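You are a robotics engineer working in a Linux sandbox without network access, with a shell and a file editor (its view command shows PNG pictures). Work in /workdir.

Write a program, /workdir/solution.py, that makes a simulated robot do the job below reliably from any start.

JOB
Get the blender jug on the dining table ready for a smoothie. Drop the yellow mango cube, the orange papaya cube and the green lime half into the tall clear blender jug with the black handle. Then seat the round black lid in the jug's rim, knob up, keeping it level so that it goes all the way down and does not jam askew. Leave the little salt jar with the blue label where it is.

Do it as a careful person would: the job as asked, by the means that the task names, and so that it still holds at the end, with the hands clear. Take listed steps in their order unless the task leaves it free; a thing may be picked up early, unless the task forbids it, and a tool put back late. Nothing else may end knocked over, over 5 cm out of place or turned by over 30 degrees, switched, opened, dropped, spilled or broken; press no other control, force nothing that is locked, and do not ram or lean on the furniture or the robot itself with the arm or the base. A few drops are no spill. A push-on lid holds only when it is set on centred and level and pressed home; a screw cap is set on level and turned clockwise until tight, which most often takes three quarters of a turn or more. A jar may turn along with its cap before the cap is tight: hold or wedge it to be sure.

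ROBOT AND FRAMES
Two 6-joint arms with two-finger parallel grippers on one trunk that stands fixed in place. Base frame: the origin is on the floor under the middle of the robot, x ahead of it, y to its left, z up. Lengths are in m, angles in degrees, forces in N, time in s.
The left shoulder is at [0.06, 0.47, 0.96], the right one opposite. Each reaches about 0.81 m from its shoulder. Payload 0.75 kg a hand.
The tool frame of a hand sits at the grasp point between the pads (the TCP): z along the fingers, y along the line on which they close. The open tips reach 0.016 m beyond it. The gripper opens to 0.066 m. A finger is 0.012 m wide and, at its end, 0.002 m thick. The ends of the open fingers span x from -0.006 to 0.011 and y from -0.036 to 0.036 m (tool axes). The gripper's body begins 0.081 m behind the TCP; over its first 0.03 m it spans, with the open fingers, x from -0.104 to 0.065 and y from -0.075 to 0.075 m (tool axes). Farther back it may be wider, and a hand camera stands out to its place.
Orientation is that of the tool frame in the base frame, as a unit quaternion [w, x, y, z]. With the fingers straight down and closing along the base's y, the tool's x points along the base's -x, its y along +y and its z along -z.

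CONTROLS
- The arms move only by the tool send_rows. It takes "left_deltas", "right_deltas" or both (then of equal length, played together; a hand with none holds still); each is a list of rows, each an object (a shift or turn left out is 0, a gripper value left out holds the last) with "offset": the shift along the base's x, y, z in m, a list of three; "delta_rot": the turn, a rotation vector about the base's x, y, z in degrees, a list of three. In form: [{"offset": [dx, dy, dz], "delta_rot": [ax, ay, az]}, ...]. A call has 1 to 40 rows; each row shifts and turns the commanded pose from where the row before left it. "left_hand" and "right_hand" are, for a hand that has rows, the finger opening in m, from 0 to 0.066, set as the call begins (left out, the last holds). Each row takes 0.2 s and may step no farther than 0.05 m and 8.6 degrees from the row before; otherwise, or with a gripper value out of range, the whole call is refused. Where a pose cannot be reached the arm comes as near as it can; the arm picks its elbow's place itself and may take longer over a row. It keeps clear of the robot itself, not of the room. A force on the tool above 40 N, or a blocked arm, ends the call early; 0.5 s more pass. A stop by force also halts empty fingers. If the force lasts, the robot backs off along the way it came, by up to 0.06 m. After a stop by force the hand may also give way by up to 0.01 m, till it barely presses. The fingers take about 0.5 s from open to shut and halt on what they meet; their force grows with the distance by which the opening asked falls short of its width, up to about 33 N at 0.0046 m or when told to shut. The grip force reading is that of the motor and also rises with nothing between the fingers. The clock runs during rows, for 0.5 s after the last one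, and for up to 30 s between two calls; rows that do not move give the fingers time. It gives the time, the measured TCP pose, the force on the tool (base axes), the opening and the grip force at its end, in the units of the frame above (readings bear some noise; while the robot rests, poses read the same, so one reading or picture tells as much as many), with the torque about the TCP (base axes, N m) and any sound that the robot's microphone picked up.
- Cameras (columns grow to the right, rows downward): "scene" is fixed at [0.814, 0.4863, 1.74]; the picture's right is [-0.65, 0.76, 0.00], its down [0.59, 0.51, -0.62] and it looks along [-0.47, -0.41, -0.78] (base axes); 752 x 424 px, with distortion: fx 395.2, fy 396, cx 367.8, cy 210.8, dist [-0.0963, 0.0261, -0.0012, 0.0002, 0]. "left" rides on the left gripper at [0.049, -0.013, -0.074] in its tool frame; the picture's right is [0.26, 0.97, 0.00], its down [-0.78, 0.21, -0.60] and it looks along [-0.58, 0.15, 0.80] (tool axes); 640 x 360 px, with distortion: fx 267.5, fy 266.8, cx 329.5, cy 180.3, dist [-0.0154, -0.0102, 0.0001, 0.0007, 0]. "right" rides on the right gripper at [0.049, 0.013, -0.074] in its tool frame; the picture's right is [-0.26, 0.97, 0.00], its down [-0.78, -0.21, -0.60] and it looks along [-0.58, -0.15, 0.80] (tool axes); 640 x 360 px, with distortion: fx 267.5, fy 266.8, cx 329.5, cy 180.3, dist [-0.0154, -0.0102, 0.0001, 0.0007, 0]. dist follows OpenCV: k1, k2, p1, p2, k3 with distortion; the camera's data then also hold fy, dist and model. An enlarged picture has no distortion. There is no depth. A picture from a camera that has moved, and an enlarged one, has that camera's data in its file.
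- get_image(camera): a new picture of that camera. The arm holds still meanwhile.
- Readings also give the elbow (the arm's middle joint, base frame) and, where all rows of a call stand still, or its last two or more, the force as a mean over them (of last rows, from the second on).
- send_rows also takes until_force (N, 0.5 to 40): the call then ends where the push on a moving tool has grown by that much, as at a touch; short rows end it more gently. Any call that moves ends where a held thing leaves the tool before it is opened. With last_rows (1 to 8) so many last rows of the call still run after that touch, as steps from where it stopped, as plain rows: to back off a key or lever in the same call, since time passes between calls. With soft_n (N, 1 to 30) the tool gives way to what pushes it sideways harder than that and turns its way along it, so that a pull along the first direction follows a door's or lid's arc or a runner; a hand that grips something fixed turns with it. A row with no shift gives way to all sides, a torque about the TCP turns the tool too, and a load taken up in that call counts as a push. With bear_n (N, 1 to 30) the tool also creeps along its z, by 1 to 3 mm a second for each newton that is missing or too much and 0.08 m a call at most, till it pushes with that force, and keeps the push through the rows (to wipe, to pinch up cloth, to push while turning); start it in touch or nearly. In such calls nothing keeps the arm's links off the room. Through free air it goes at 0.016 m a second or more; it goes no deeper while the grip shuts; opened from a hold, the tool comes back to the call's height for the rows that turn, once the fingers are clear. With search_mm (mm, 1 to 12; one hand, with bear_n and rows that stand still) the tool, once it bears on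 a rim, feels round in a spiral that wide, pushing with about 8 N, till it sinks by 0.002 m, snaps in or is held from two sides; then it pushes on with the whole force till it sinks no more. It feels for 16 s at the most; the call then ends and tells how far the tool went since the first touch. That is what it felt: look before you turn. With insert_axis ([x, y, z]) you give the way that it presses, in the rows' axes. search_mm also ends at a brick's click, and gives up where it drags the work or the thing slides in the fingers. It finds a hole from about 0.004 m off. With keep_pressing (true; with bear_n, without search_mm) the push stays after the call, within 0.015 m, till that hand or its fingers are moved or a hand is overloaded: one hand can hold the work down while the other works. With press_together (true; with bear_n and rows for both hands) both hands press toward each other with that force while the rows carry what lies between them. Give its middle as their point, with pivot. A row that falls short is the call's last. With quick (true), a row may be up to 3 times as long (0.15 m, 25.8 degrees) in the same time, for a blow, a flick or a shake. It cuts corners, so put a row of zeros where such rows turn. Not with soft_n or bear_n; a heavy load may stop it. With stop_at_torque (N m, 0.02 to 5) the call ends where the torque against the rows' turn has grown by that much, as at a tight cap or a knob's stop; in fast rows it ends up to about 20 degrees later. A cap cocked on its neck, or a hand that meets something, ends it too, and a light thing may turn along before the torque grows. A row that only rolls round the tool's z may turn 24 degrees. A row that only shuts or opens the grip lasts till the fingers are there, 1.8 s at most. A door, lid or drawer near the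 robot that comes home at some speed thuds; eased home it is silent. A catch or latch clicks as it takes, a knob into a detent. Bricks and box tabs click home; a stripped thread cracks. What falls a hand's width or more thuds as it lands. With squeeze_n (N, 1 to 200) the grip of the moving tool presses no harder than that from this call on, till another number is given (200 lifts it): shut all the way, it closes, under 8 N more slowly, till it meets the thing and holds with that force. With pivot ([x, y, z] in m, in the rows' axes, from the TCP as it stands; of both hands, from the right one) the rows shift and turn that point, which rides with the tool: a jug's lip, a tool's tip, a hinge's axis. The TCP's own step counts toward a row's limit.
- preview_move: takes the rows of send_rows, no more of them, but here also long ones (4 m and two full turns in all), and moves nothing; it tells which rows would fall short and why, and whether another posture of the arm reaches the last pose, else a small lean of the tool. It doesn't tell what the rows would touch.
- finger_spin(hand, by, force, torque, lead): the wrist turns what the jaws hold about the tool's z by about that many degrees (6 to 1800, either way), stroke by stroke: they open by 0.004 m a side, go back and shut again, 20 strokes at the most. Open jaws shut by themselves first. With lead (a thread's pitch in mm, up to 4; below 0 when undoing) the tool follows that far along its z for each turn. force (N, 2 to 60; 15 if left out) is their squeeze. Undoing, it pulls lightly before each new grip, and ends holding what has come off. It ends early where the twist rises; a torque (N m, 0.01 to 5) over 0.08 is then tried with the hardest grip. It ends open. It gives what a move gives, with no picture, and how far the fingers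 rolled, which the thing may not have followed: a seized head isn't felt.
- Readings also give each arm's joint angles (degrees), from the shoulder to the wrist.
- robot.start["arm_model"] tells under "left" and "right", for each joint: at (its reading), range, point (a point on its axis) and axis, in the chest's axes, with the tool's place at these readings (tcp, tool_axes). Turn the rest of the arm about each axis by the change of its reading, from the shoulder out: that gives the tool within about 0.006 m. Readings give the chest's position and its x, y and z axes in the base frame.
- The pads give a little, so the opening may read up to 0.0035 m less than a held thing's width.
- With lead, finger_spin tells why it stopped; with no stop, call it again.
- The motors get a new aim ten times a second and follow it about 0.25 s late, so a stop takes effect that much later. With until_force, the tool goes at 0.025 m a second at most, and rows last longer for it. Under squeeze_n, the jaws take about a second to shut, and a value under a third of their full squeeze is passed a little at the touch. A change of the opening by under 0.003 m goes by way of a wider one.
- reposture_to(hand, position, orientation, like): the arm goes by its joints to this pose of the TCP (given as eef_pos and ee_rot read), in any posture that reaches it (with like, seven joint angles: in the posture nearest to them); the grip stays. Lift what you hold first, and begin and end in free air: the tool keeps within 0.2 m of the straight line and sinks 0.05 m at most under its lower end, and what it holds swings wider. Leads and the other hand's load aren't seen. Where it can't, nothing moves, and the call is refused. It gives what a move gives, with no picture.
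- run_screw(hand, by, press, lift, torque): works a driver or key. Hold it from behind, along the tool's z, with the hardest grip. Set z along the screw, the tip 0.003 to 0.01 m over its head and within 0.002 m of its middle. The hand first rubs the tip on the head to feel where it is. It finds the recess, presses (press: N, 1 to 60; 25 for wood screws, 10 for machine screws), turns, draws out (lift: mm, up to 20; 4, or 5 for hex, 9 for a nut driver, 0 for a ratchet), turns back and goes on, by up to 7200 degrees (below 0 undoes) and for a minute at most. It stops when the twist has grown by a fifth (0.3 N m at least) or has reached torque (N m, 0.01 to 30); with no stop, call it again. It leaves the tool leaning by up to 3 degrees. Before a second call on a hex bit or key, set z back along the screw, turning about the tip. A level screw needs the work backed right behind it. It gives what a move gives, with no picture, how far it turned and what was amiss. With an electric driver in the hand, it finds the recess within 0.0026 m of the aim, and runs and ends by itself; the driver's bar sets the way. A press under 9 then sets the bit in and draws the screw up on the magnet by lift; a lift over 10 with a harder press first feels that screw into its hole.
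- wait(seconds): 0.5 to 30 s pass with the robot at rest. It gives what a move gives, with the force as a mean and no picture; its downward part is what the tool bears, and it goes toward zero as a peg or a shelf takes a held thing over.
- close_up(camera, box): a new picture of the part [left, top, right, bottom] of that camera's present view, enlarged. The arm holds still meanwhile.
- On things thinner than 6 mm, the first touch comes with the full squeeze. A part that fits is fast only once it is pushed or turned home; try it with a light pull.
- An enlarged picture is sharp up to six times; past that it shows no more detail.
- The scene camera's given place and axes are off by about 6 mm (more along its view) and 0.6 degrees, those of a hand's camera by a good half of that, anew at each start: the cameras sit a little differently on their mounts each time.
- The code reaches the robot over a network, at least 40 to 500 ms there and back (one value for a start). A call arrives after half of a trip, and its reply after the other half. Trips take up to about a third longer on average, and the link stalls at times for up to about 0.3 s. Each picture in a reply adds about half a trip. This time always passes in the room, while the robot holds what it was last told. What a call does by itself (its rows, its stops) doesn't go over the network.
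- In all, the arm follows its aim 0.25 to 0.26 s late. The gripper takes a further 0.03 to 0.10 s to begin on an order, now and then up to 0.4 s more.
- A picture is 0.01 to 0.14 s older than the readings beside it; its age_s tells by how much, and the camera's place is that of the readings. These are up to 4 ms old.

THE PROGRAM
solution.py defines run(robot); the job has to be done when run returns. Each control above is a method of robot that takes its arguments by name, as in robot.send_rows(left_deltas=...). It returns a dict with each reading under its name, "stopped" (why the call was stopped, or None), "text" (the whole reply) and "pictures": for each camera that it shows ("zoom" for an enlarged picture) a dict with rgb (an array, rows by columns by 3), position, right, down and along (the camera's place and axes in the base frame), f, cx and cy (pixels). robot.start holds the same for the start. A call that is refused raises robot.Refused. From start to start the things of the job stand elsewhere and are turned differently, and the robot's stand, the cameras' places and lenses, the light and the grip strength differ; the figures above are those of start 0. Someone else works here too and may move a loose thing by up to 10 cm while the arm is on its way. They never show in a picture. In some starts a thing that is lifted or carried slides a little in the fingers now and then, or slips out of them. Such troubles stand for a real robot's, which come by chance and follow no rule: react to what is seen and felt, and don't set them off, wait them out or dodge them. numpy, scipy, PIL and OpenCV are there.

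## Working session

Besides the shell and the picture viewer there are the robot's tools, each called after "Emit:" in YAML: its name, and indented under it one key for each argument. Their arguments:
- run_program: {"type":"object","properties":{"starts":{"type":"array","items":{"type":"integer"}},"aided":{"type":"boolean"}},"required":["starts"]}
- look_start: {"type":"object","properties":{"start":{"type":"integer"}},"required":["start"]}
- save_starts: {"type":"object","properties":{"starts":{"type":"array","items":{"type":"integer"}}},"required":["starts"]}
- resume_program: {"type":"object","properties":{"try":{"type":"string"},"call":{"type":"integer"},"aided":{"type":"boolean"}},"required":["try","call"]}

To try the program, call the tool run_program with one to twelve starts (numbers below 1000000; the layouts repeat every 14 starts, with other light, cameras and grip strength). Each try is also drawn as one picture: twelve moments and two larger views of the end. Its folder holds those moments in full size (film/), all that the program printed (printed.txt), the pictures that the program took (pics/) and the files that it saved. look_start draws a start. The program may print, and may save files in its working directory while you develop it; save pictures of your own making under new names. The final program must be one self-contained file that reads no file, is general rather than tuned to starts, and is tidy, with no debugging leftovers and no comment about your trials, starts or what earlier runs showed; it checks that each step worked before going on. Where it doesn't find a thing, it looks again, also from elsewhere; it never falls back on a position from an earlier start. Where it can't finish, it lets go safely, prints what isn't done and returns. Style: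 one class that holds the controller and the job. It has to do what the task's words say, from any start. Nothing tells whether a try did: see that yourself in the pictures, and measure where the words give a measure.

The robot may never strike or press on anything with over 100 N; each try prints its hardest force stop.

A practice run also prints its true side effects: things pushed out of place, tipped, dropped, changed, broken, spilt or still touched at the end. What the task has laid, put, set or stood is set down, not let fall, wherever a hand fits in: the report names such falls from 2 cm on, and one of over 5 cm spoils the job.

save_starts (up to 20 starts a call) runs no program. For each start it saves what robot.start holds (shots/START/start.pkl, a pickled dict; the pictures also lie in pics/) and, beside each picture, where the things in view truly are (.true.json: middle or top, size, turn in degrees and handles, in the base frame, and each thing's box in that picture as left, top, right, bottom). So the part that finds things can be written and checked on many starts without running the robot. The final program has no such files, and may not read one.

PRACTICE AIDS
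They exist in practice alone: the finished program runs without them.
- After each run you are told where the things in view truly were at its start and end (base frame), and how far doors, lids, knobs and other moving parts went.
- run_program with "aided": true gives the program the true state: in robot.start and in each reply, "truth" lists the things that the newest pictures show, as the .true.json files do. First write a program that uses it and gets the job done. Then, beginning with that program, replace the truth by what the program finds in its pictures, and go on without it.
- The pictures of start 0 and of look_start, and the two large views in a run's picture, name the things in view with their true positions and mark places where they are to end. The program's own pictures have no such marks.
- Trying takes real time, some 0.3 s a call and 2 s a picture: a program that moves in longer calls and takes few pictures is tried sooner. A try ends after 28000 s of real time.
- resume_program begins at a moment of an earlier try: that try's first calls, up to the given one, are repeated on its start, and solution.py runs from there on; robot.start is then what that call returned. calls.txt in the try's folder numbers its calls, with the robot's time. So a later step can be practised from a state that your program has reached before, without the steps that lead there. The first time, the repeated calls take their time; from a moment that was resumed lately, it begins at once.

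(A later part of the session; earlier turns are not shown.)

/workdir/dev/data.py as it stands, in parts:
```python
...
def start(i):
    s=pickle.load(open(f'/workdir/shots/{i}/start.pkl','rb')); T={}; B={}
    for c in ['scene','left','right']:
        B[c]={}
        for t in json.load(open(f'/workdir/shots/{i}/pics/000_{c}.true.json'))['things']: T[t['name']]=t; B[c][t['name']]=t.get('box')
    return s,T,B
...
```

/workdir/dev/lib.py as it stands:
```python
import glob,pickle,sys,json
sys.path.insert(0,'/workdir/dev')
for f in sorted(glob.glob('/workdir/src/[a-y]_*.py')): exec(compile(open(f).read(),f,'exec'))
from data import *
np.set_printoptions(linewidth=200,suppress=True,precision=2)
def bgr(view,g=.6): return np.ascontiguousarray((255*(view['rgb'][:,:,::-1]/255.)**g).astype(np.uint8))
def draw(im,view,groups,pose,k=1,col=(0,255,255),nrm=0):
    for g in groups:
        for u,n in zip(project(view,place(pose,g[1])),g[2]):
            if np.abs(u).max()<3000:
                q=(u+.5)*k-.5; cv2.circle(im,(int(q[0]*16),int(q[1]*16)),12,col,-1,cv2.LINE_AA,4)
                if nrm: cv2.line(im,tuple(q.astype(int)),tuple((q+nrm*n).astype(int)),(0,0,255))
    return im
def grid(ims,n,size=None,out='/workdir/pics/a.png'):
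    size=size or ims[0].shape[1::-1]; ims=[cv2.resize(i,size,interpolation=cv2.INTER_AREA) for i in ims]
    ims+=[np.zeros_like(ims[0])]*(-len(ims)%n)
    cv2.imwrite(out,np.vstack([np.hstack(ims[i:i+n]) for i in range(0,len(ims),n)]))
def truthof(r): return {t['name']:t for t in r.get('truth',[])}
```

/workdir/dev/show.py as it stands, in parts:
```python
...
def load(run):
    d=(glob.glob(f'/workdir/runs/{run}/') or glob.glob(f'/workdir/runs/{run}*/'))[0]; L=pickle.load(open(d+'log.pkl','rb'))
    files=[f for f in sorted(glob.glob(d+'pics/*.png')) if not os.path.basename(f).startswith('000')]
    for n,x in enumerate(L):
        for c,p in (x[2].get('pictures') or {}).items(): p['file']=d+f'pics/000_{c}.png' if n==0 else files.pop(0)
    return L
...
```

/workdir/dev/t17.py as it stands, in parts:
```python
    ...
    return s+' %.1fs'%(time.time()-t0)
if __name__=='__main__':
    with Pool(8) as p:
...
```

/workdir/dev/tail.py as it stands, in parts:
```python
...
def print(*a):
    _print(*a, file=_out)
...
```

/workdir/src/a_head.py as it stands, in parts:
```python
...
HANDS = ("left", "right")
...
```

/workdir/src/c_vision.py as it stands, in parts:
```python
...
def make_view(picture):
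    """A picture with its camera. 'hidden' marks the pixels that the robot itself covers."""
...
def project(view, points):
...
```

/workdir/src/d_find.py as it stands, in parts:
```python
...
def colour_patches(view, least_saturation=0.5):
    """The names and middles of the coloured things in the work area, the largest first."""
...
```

Emit:
run_program:
  starts: [100,101,102,103,104,105,106,107,108,109,110,111]

```text
start 100: the program ran to its end; ended at 155 s after 108 calls; force stops 0; side effects: none; picture: runs/018_start100/film.png
truly, at the start (base frame, m): mango chunk middle [0.402, 0.282, 0.831], turned 124.0 degrees; blender jug middle [0.469, 0.075, 0.923], turned 159.0 degrees; papaya chunk middle [0.498, 0.241, 0.831], turned -53.0 degrees; lime half middle [0.376, 0.42, 0.833], turned 57.0 degrees; blender lid middle [0.43, -0.185, 0.839], turned 106.0 degrees
truly, at the end (base frame, m): mango chunk middle [0.521, 0.05, 0.861], turned 137.0 degrees; blender jug middle [0.469, 0.075, 0.923], turned 159.0 degrees; papaya chunk middle [0.459, 0.07, 0.858], turned 84.0 degrees; lime half middle [0.487, 0.063, 0.876], turned 23.0 degrees; blender lid middle [0.493, 0.065, 1.032], turned 119.0 degrees
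The lid is seated.
pictures 48 calls 108 time 155.2

start 101: the program ran to its end; ended at 222 s after 132 calls; force stops 0; side effects: none; picture: runs/018_start101/film.png
truly, at the start (base frame, m): mango chunk middle [0.452, 0.163, 0.831], turned 110.0 degrees; blender jug middle [0.528, -0.008, 0.923], turned 129.0 degrees; papaya chunk middle [0.557, 0.324, 0.831], turned 177.0 degrees; lime half middle [0.37, 0.401, 0.833], turned -126.0 degrees; blender lid middle [0.488, -0.231, 0.839], turned -95.0 degrees
truly, at the end (base frame, m): mango chunk middle [0.579, -0.035, 0.86], turned -24.0 degrees; blender jug middle [0.528, -0.008, 0.923], turned 129.0 degrees; papaya chunk middle [0.552, -0.058, 0.858], turned 23.0 degrees; lime half middle [0.532, -0.008, 0.863], turned -180.0 degrees; blender lid middle [0.544, -0.029, 1.032], turned -82.0 degrees
The lid is seated.
pictures 55 calls 132 time 221.5

start 102: the program ran to its end; ended at 218 s after 143 calls; force stops 0; side effects: none; picture: runs/018_start102/film.png
truly, at the start (base frame, m): mango chunk middle [0.367, 0.245, 0.831], turned -83.0 degrees; blender jug middle [0.459, 0.043, 0.923], turned 94.0 degrees; papaya chunk middle [0.618, 0.351, 0.831], turned 164.0 degrees; lime half middle [0.349, 0.414, 0.833], turned -69.0 degrees; blender lid middle [0.421, -0.262, 0.839], turned -4.0 degrees
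truly, at the end (base frame, m): mango chunk middle [0.43, 0.028, 0.859], turned -14.0 degrees; blender jug middle [0.459, 0.043, 0.923], turned 94.0 degrees; papaya chunk middle [0.493, 0.022, 0.86], turned 174.0 degrees; lime half middle [0.462, 0.043, 0.874], turned -119.0 degrees; blender lid middle [0.458, 0.017, 1.032], turned 11.0 degrees
The lid is seated.
pictures 54 calls 143 time 218.3

start 103: the program ran to its end; ended at 167 s after 116 calls; force stops 0; side effects: none; picture: runs/018_start103/film.png
truly, at the start (base frame, m): mango chunk middle [0.423, 0.385, 0.831], turned 76.0 degrees; blender jug middle [0.48, 0.12, 0.923], turned -157.0 degrees; papaya chunk middle [0.477, 0.292, 0.831], turned -82.0 degrees; lime half middle [0.319, 0.434, 0.833], turned -112.0 degrees; blender lid middle [0.366, -0.21, 0.839], turned 15.0 degrees
truly, at the end (base frame, m): blender jug middle [0.48, 0.12, 0.923], turned -157.0 degrees; papaya chunk middle [0.526, 0.105, 0.859], turned -137.0 degrees; lime half middle [0.489, 0.146, 0.863], turned -120.0 degrees; blender lid middle [0.502, 0.127, 1.032], turned 42.0 degrees
The lid is seated.
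pictures 51 calls 116 time 166.8

start 104: the program ran to its end; ended at 288 s after 153 calls; force stops 1, the hardest at 40 N; side effects: none; picture: runs/018_start104/film.png
truly, at the start (base frame, m): mango chunk middle [0.31, 0.143, 0.831], turned -41.0 degrees; blender jug middle [0.52, -0.019, 0.923], turned -177.0 degrees; papaya chunk middle [0.412, 0.126, 0.831], turned 134.0 degrees; lime half middle [0.3, 0.236, 0.833], turned -86.0 degrees; blender lid middle [0.505, -0.218, 0.839], turned 40.0 degrees
truly, at the end (base frame, m): mango chunk middle [0.547, -0.054, 0.859], turned 3.0 degrees; blender jug middle [0.52, -0.019, 0.923], turned -177.0 degrees; papaya chunk middle [0.511, -0.029, 0.858], turned 110.0 degrees; lime half middle [0.547, -0.001, 0.864], turned -138.0 degrees; blender lid middle [0.546, -0.017, 1.032], turned 51.0 degrees
   !! call 20 STOPPED stopped in row 2 (left hand): the force on the tool passed its limit at 40 N (the readings are from after th
[ 20 t 31.1] move l ok=False calls 1 at (312.7 142.6 837.3) err (-3.3 -2.4 4.4)
[ 21 t 33.1] take mango FAILED
The lid is seated.
pictures 61 calls 153 time 287.3

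start 105: the program ran to its end; ended at 178 s after 110 calls; force stops 0; side effects: none; picture: runs/018_start105/film.png
truly, at the start (base frame, m): mango chunk middle [0.387, 0.042, 0.831], turned -136.0 degrees; blender jug middle [0.595, -0.005, 0.923], turned 98.0 degrees; papaya chunk middle [0.606, 0.314, 0.831], turned -27.0 degrees; lime half middle [0.295, 0.272, 0.833], turned -129.0 degrees; blender lid middle [0.406, -0.207, 0.839], turned 79.0 degrees
truly, at the end (base frame, m): mango chunk middle [0.588, 0.001, 0.858], turned -72.0 degrees; blender jug middle [0.595, -0.005, 0.923], turned 98.0 degrees; papaya chunk middle [0.568, -0.04, 0.858], turned -156.0 degrees; lime half middle [0.617, -0.039, 0.863], turned -138.0 degrees; blender lid middle [0.598, -0.03, 1.032], turned 80.0 degrees
The lid is seated.
pictures 48 calls 110 time 178.1

start 106: the program ran to its end; ended at 153 s after 101 calls; force stops 0; side effects: none; picture: runs/018_start106/film.png
truly, at the start (base frame, m): mango chunk middle [0.336, 0.22, 0.831], turned 102.0 degrees; blender jug middle [0.483, 0.059, 0.923], turned 1.0 degrees; papaya chunk middle [0.539, 0.313, 0.831], turned 140.0 degrees; lime half middle [0.318, 0.39, 0.833], turned -172.0 degrees; blender lid middle [0.452, -0.208, 0.839], turned -102.0 degrees
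truly, at the end (base frame, m): mango chunk middle [0.483, 0.081, 0.858], turned -137.0 degrees; blender jug middle [0.483, 0.059, 0.923], turned 1.0 degrees; papaya chunk middle [0.444, 0.041, 0.861], turned 137.0 degrees; lime half middle [0.439, 0.052, 0.885], turned 160.0 degrees; blender lid middle [0.457, 0.057, 1.032], turned -83.0 degrees
The lid is seated.
pictures 47 calls 101 time 152.9

start 107: the program ran to its end; ended at 220 s after 158 calls; force stops 0; side effects: none; picture: runs/018_start107/film.png
truly, at the start (base frame, m): mango chunk middle [0.355, 0.192, 0.831], turned -60.0 degrees; blender jug middle [0.438, 0.029, 0.923], turned 101.0 degrees; papaya chunk middle [0.597, 0.153, 0.831], turned -128.0 degrees; lime half middle [0.4, 0.362, 0.833], turned 145.0 degrees; blender lid middle [0.452, -0.251, 0.839], turned 136.0 degrees
truly, at the end (base frame, m): mango chunk middle [0.407, -0.004, 0.86], turned -165.0 degrees; blender jug middle [0.438, 0.029, 0.923], turned 101.0 degrees; papaya chunk middle [0.439, -0.029, 0.859], turned 83.0 degrees; lime half middle [0.47, -0.001, 0.871], turned 125.0 degrees; blender lid middle [0.442, 0.005, 1.032], turned 159.0 degrees
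[ 42 t 69.4] move l ok=False calls 0 at (580.5 151.2 871.1) err (135.8 148.8 -228.9)
[ 43 t 69.4] move l ok=False calls 0 at (580.5 151.2 871.1) err (135.8 148.8 -228.9)
[ 44 t 69.4] move l ok=False calls 0 at (580.5 151.2 871.1) err (135.8 148.8 -228.9)
[ 45 t 69.4] move l ok=False calls 0 at (580.5 151.2 871.1) err (135.8 148.8 -228.9)
[ 46 t 69.4] move l ok=False calls 0 at (580.5 151.2 871.1) err (135.8 148.8 -228.9)
[ 47 t 69.4] move l ok=False calls 0 at (580.5 151.2 871.1) err (135.8 148.8 -228.9)
[ 48 t 69.4] move l ok=False calls 0 at (580.5 151.2 871.1) err (135.8 148.8 -228.9)
[ 49 t 69.4] move l ok=False calls 0 at (580.5 151.2 871.1) err (135.8 148.8 -228.9)
[ 50 t 69.4] move l ok=False calls 0 at (580.5 151.2 871.1) err (135.8 148.8 -228.9)
[ 51 t 69.4] move l ok=False calls 0 at (580.5 151.2 871.1) err (135.8 148.8 -228.9)
[ 57 t 84.6] put_down -> True
The lid is seated.
pictures 69 calls 158 time 219.9

start 108: the program ran to its end; ended at 199 s after 124 calls; force stops 0; side effects: none; picture: runs/018_start108/film.png
truly, at the start (base frame, m): mango chunk middle [0.403, 0.243, 0.831], turned -27.0 degrees; blender jug middle [0.566, 0.046, 0.923], turned -5.0 degrees; papaya chunk middle [0.49, 0.255, 0.831], turned -48.0 degrees; lime half middle [0.318, 0.364, 0.833], turned -7.0 degrees; blender lid middle [0.359, -0.081, 0.839], turned 101.0 degrees
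truly, at the end (base frame, m): mango chunk middle [0.526, 0.074, 0.859], turned -97.0 degrees; blender jug middle [0.566, 0.046, 0.923], turned -5.0 degrees; papaya chunk middle [0.567, 0.034, 0.858], turned -84.0 degrees; lime half middle [0.516, 0.037, 0.87], turned -24.0 degrees; blender lid middle [0.541, 0.048, 1.032], turned 123.0 degrees
The lid is seated.
pictures 54 calls 124 time 199.0

start 109: the program ran to its end; ended at 216 s after 138 calls; force stops 0; side effects: none; picture: runs/018_start109/film.png
truly, at the start (base frame, m): mango chunk middle [0.375, 0.174, 0.831], turned 102.0 degrees; blender jug middle [0.469, -0.005, 0.923], turned -55.0 degrees; papaya chunk middle [0.514, 0.169, 0.831], turned -136.0 degrees; lime half middle [0.363, 0.365, 0.833], turned -21.0 degrees; blender lid middle [0.469, -0.246, 0.839], turned -97.0 degrees
truly, at the end (base frame, m): mango chunk middle [0.477, -0.009, 0.858], turned 131.0 degrees; blender jug middle [0.469, -0.005, 0.923], turned -55.0 degrees; papaya chunk middle [0.431, 0.034, 0.858], turned 27.0 degrees; lime half middle [0.437, -0.005, 0.87], turned -100.0 degrees; blender lid middle [0.455, 0.015, 1.032], turned -58.0 degrees
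[ 68 t106.2] look_closely r lid NOT SEEN 0.59 40
   !! call 85 STOPPED stopped in row 11 (right hand): the held thing left the tool; the commanded pose is now the measured one
[ 88 t141.0] grip lid -> False width 0.0661
[ 88 t141.0] take lid FAILED
The lid is seated.
pictures 61 calls 138 time 215.9

start 110: the program ran to its end; ended at 195 s after 124 calls; force stops 0; side effects: none; picture: runs/018_start110/film.png
truly, at the start (base frame, m): mango chunk middle [0.411, 0.274, 0.831], turned -39.0 degrees; blender jug middle [0.432, 0.076, 0.923], turned -178.0 degrees; papaya chunk middle [0.56, 0.244, 0.831], turned -168.0 degrees; lime half middle [0.41, 0.397, 0.833], turned -14.0 degrees; blender lid middle [0.412, -0.133, 0.839], turned 121.0 degrees
truly, at the end (base frame, m): mango chunk middle [0.458, 0.041, 0.859], turned -180.0 degrees; blender jug middle [0.432, 0.076, 0.923], turned -178.0 degrees; papaya chunk middle [0.487, 0.091, 0.857], turned 116.0 degrees; lime half middle [0.437, 0.089, 0.863], turned -15.0 degrees; blender lid middle [0.455, 0.079, 1.032], turned 126.0 degrees
The lid is seated.
pictures 56 calls 124 time 195.3

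start 111: the program ran to its end; ended at 228 s after 159 calls; force stops 0; side effects: none; picture: runs/018_start111/film.png
truly, at the start (base frame, m): mango chunk middle [0.37, 0.374, 0.831], turned -138.0 degrees; blender jug middle [0.616, 0.07, 0.923], turned -39.0 degrees; papaya chunk middle [0.636, 0.36, 0.831], turned -100.0 degrees; lime half middle [0.295, 0.409, 0.833], turned -143.0 degrees; blender lid middle [0.382, -0.204, 0.839], turned -30.0 degrees
truly, at the end (base frame, m): mango chunk middle [0.618, 0.112, 0.86], turned -126.0 degrees; blender jug middle [0.617, 0.07, 0.923], turned -39.0 degrees; papaya chunk middle [0.586, 0.119, 0.86], turned -61.0 degrees; lime half middle [0.608, 0.065, 0.862], turned 132.0 degrees; blender lid middle [0.598, 0.088, 1.032], turned -2.0 degrees
   !! call 70 STOPPED stopped in row 8 (left hand): the held thing left the tool; the commanded pose is now the measured one
[ 73 t102.2] grip lime -> False width 0.066
[ 73 t102.2] take lime FAILED
The lid is seated.
pictures 67 calls 159 time 227.9
```

```bash
cd /workdir; cut -c1-170 runs/018_start104/trace.txt | sed -n 1,22p; echo; cut -c1-170 runs/018_start107/trace.txt | grep -v "ok=False calls 0" | sed -n 8,30p; echo; grep -n -i "mango\|heard" runs/018_start103/trace.txt | cut -c1-170; ls runs/018_start103/film
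```

```text
[  2 t  0.0] survey lid(523.1 -215.1 820.0) salt(644.4 202.3 820.0) papaya(427.1 126.4 820.0) jug(560.0 -16.2 820.0) mango(326.4 142.1 820.0) lime(320.6 236.5 820.0) shif
[  7 t  9.0] look_closely l mango tilt 25 in tool (-2.0 -17.8 129.9) vs true (305.4 137.1 816.2) lean/yaw (0.0 0.0 142.6) share 0.92
[ 10 t 15.8] look_closely l mango tilt 0 in tool (4.9 10.0 39.2) vs true (309.3 147.2 815.2) lean/yaw (-0.4 0.1 140.7) share 0.83
[ 13 t 19.5] look_closely l mango tilt 0 in tool (-1.2 -0.7 41.8) vs true (309.7 146.7 814.3) lean/yaw (-0.1 -0.1 142.2) share 0.85
[ 18 t 28.6] move l ok=True calls 5 at (312.6 143.4 837.5) err (0.8 -1.2 2.7)
[ 19 t 28.6] look_closely l mango tilt 1 in tool (-1.2 3.6 4.5) vs true (313.9 147.1 812.4) lean/yaw (0.2 -0.1 141.6) share 0.91
   !! call 20 STOPPED stopped in row 2 (left hand): the force on the tool passed its limit at 40 N (the readings are from after the stop); the commanded pose is now the m
[ 20 t 31.1] move l ok=False calls 1 at (312.7 142.6 837.3) err (-3.3 -2.4 4.4)
[ 21 t 33.1] take mango FAILED
[ 26 t 46.5] look_closely r mango tilt 35 in tool (11.5 -9.3 119.6) vs true (314.9 132.6 809.3) lean/yaw (-0.0 0.1 139.9) share 0.80
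[ 29 t 51.8] look_closely r mango tilt 40 in tool (-8.3 -5.5 43.4) vs true (324.3 135.7 810.2) lean/yaw (-0.1 0.2 136.0) share 0.91
[ 32 t 55.5] look_closely r mango tilt 40 in tool (0.8 -0.1 37.5) vs true (323.0 135.3 810.9) lean/yaw (-0.1 0.2 135.5) share 0.91
[ 36 t 65.2] move r ok=True calls 4 at (322.5 133.0 832.6) err (1.3 -0.1 1.1)
[ 37 t 65.2] look_closely r mango tilt 40 in tool (0.6 1.6 -2.3) vs true (321.9 134.7 813.5) lean/yaw (0.1 0.2 136.5) share 0.83
[ 39 t 72.1] grip mango -> True width 0.0272
[ 41 t 76.9] rim_from_fruit correction (-4.0 -0.5 -0.0) tool-rim (2.7 4.2 73.2)
[ 43 t 79.7] rim_from_fruit correction (-4.0 -0.2 -0.0) tool-rim (-0.2 -2.0 17.4)
   .. call 44 heard thud 
[ 44 t 82.4] release r at (551.0 -25.5 1041.6) tilt 44 jug est (555.2 -23.7 820.0) shift (-4.5 -7.6 -5.1)
[ 52 t 98.6] look_closely l papaya tilt 1 in tool (21.5 16.4 125.2) vs true (404.5 129.3 824.5) lean/yaw (-0.2 0.1 134.8) share 0.92
[ 55 t103.4] look_closely l papaya tilt 16 in tool (2.8 4.5 135.8) vs true (408.8 130.7 813.2) lean/yaw (0.0 -0.0 136.7) share 0.86
[ 58 t109.0] look_closely l papaya tilt 15 in tool (-5.6 5.3 43.8) vs true (415.7 131.0 812.6) lean/yaw (0.1 -0.0 137.3) share 0.92

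[ 16 t 23.6] look_closely l mango tilt 30 in tool (1.1 0.9 -0.4) vs true (357.6 189.3 819.0) lean/yaw (0.0 0.1 120.7) share 0.88
[ 18 t 28.6] grip mango -> True width 0.0248
[ 21 t 35.1] survey  LOST {'salt'}
[ 21 t 35.1] rim_from_fruit correction (0.0 0.0 -0.0) tool-rim (3.3 0.1 73.1)
[ 24 t 37.9] survey  LOST {'salt'}
[ 24 t 37.9] rim_from_fruit correction (0.0 0.0 -0.0) tool-rim (-0.5 -2.0 23.6)
   .. call 25 heard thud 
[ 25 t 40.2] release l at (444.0 0.5 1049.0) tilt 30 jug est (444.5 2.5 820.0) shift (-5.9 -0.5 -2.9)
[ 28 t 47.2] survey  LOST {'salt'}
[ 29 t 47.2] survey  LOST {'salt'}
[ 32 t 54.7] survey  LOST {'salt'}
[ 33 t 54.7] look_closely l papaya tilt 15 in tool (-1.3 -6.3 117.3) vs true (596.1 151.4 818.3) lean/yaw (-0.0 0.2 50.4) share 0.88
[ 37 t 62.3] look_closely l papaya tilt 15 in tool (-1.9 2.6 40.5) vs true (597.0 153.6 817.3) lean/yaw (0.1 0.0 53.2) share 0.92
[ 40 t 65.4] look_closely l papaya tilt 15 in tool (-0.0 -0.1 -0.2) vs true (597.7 154.5 817.2) lean/yaw (-0.1 0.1 52.9) share 0.92
[ 42 t 69.4] grip papaya -> True width 0.0365
[ 43 t 69.4] survey  LOST {'salt'}
[ 43 t 69.4] rim_from_fruit correction (0.0 0.0 -0.0) tool-rim (135.8 148.8 -153.9)
[ 44 t 69.4] survey  LOST {'salt'}
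[ 44 t 69.4] rim_from_fruit correction (0.0 0.0 -0.0) tool-rim (135.8 148.8 -153.9)
[ 45 t 69.4] survey  LOST {'salt'}
[ 45 t 69.4] rim_from_fruit correction (0.0 0.0 -0.0) tool-rim (135.8 148.8 -153.9)
[ 46 t 69.4] survey  LOST {'salt'}
[ 46 t 69.4] rim_from_fruit correction (0.0 0.0 -0.0) tool-rim (135.8 148.8 -153.9)

1:[  2 t  0.0] survey lid(364.6 -208.8 820.0) papaya(478.5 290.7 820.0) mango(426.1 383.8 820.0) jug(503.4 129.0 820.0) salt(641.4 297.9 820.0) lime(323.5 435.4 820.0) sh
2:[  7 t  4.9] look_closely l mango tilt 15 in tool (-0.4 -9.3 117.9) vs true (423.3 376.3 824.1) lean/yaw (-0.1 0.0 80.3) share 0.92
3:[ 10 t  8.7] look_closely l mango tilt 5 in tool (3.0 4.8 45.6) vs true (423.5 380.7 819.1) lean/yaw (-0.1 -0.1 80.1) share 0.85
4:[ 12 t 10.0] look_closely l mango tilt 5 in tool (-1.4 -1.6 41.0) vs true (424.1 381.1 818.3) lean/yaw (-0.2 -0.1 79.6) share 0.85
5:[ 14 t 12.5] look_closely l mango tilt 5 in tool (0.0 3.3 -0.3) vs true (423.8 384.2 818.2) lean/yaw (-0.1 0.0 80.2) share 0.85
6:[ 16 t 17.4] grip mango -> True width 0.0272
9:   .. call 21 heard thud 
19:   .. call 45 heard thud 
28:   .. call 69 heard thud 
00_0s.png
01_5s.png
02_22s.png
03_32s.png
04_44s.png
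05_60s.png
06_67s.png
07_87s.png
08_99s.png
09_115s.png
10_136s.png
11_167s.png
```

View /workdir/runs/018_start103/film.png

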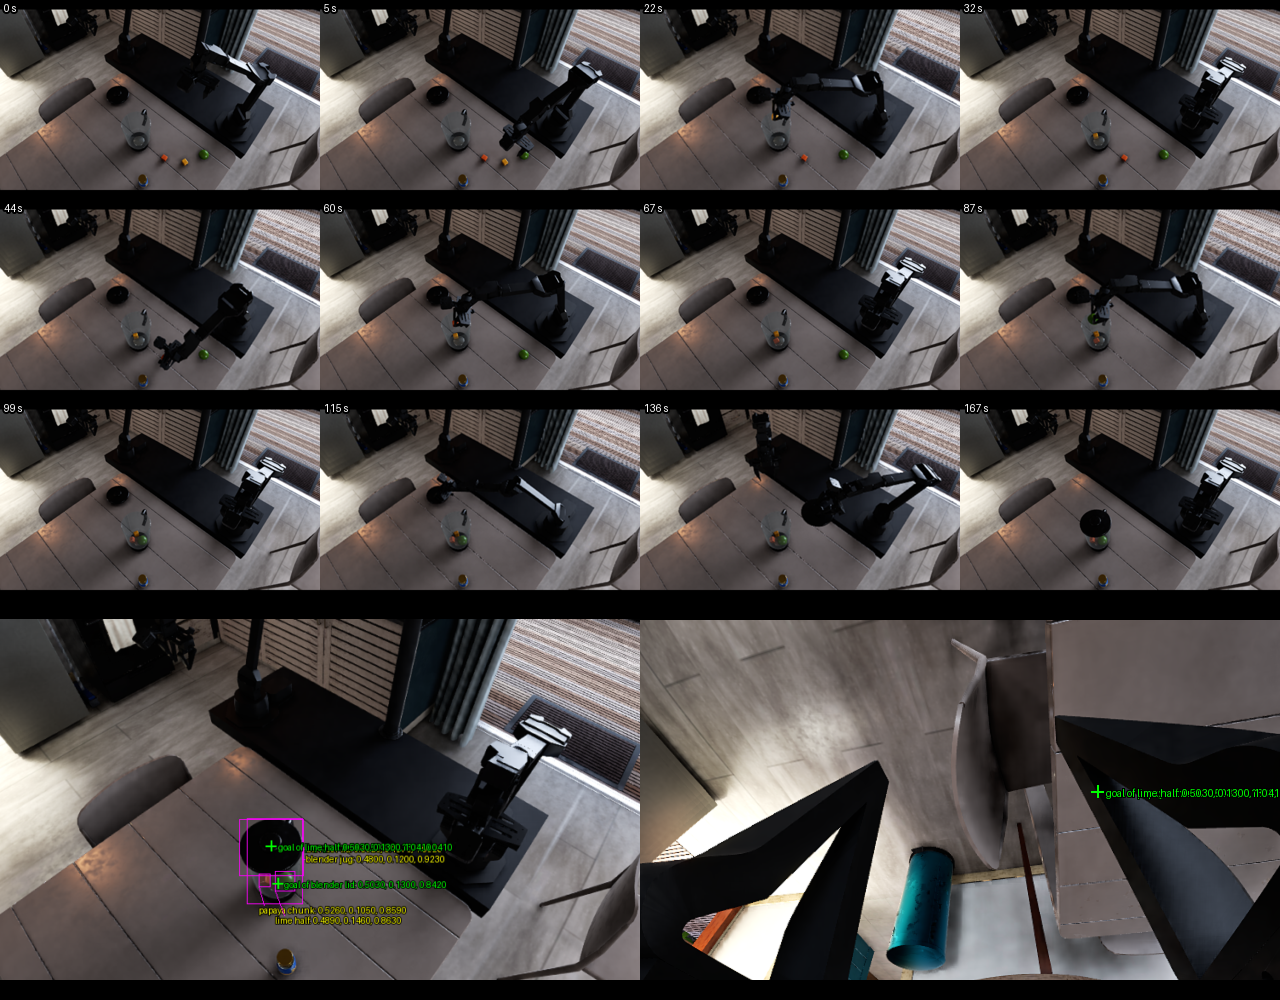

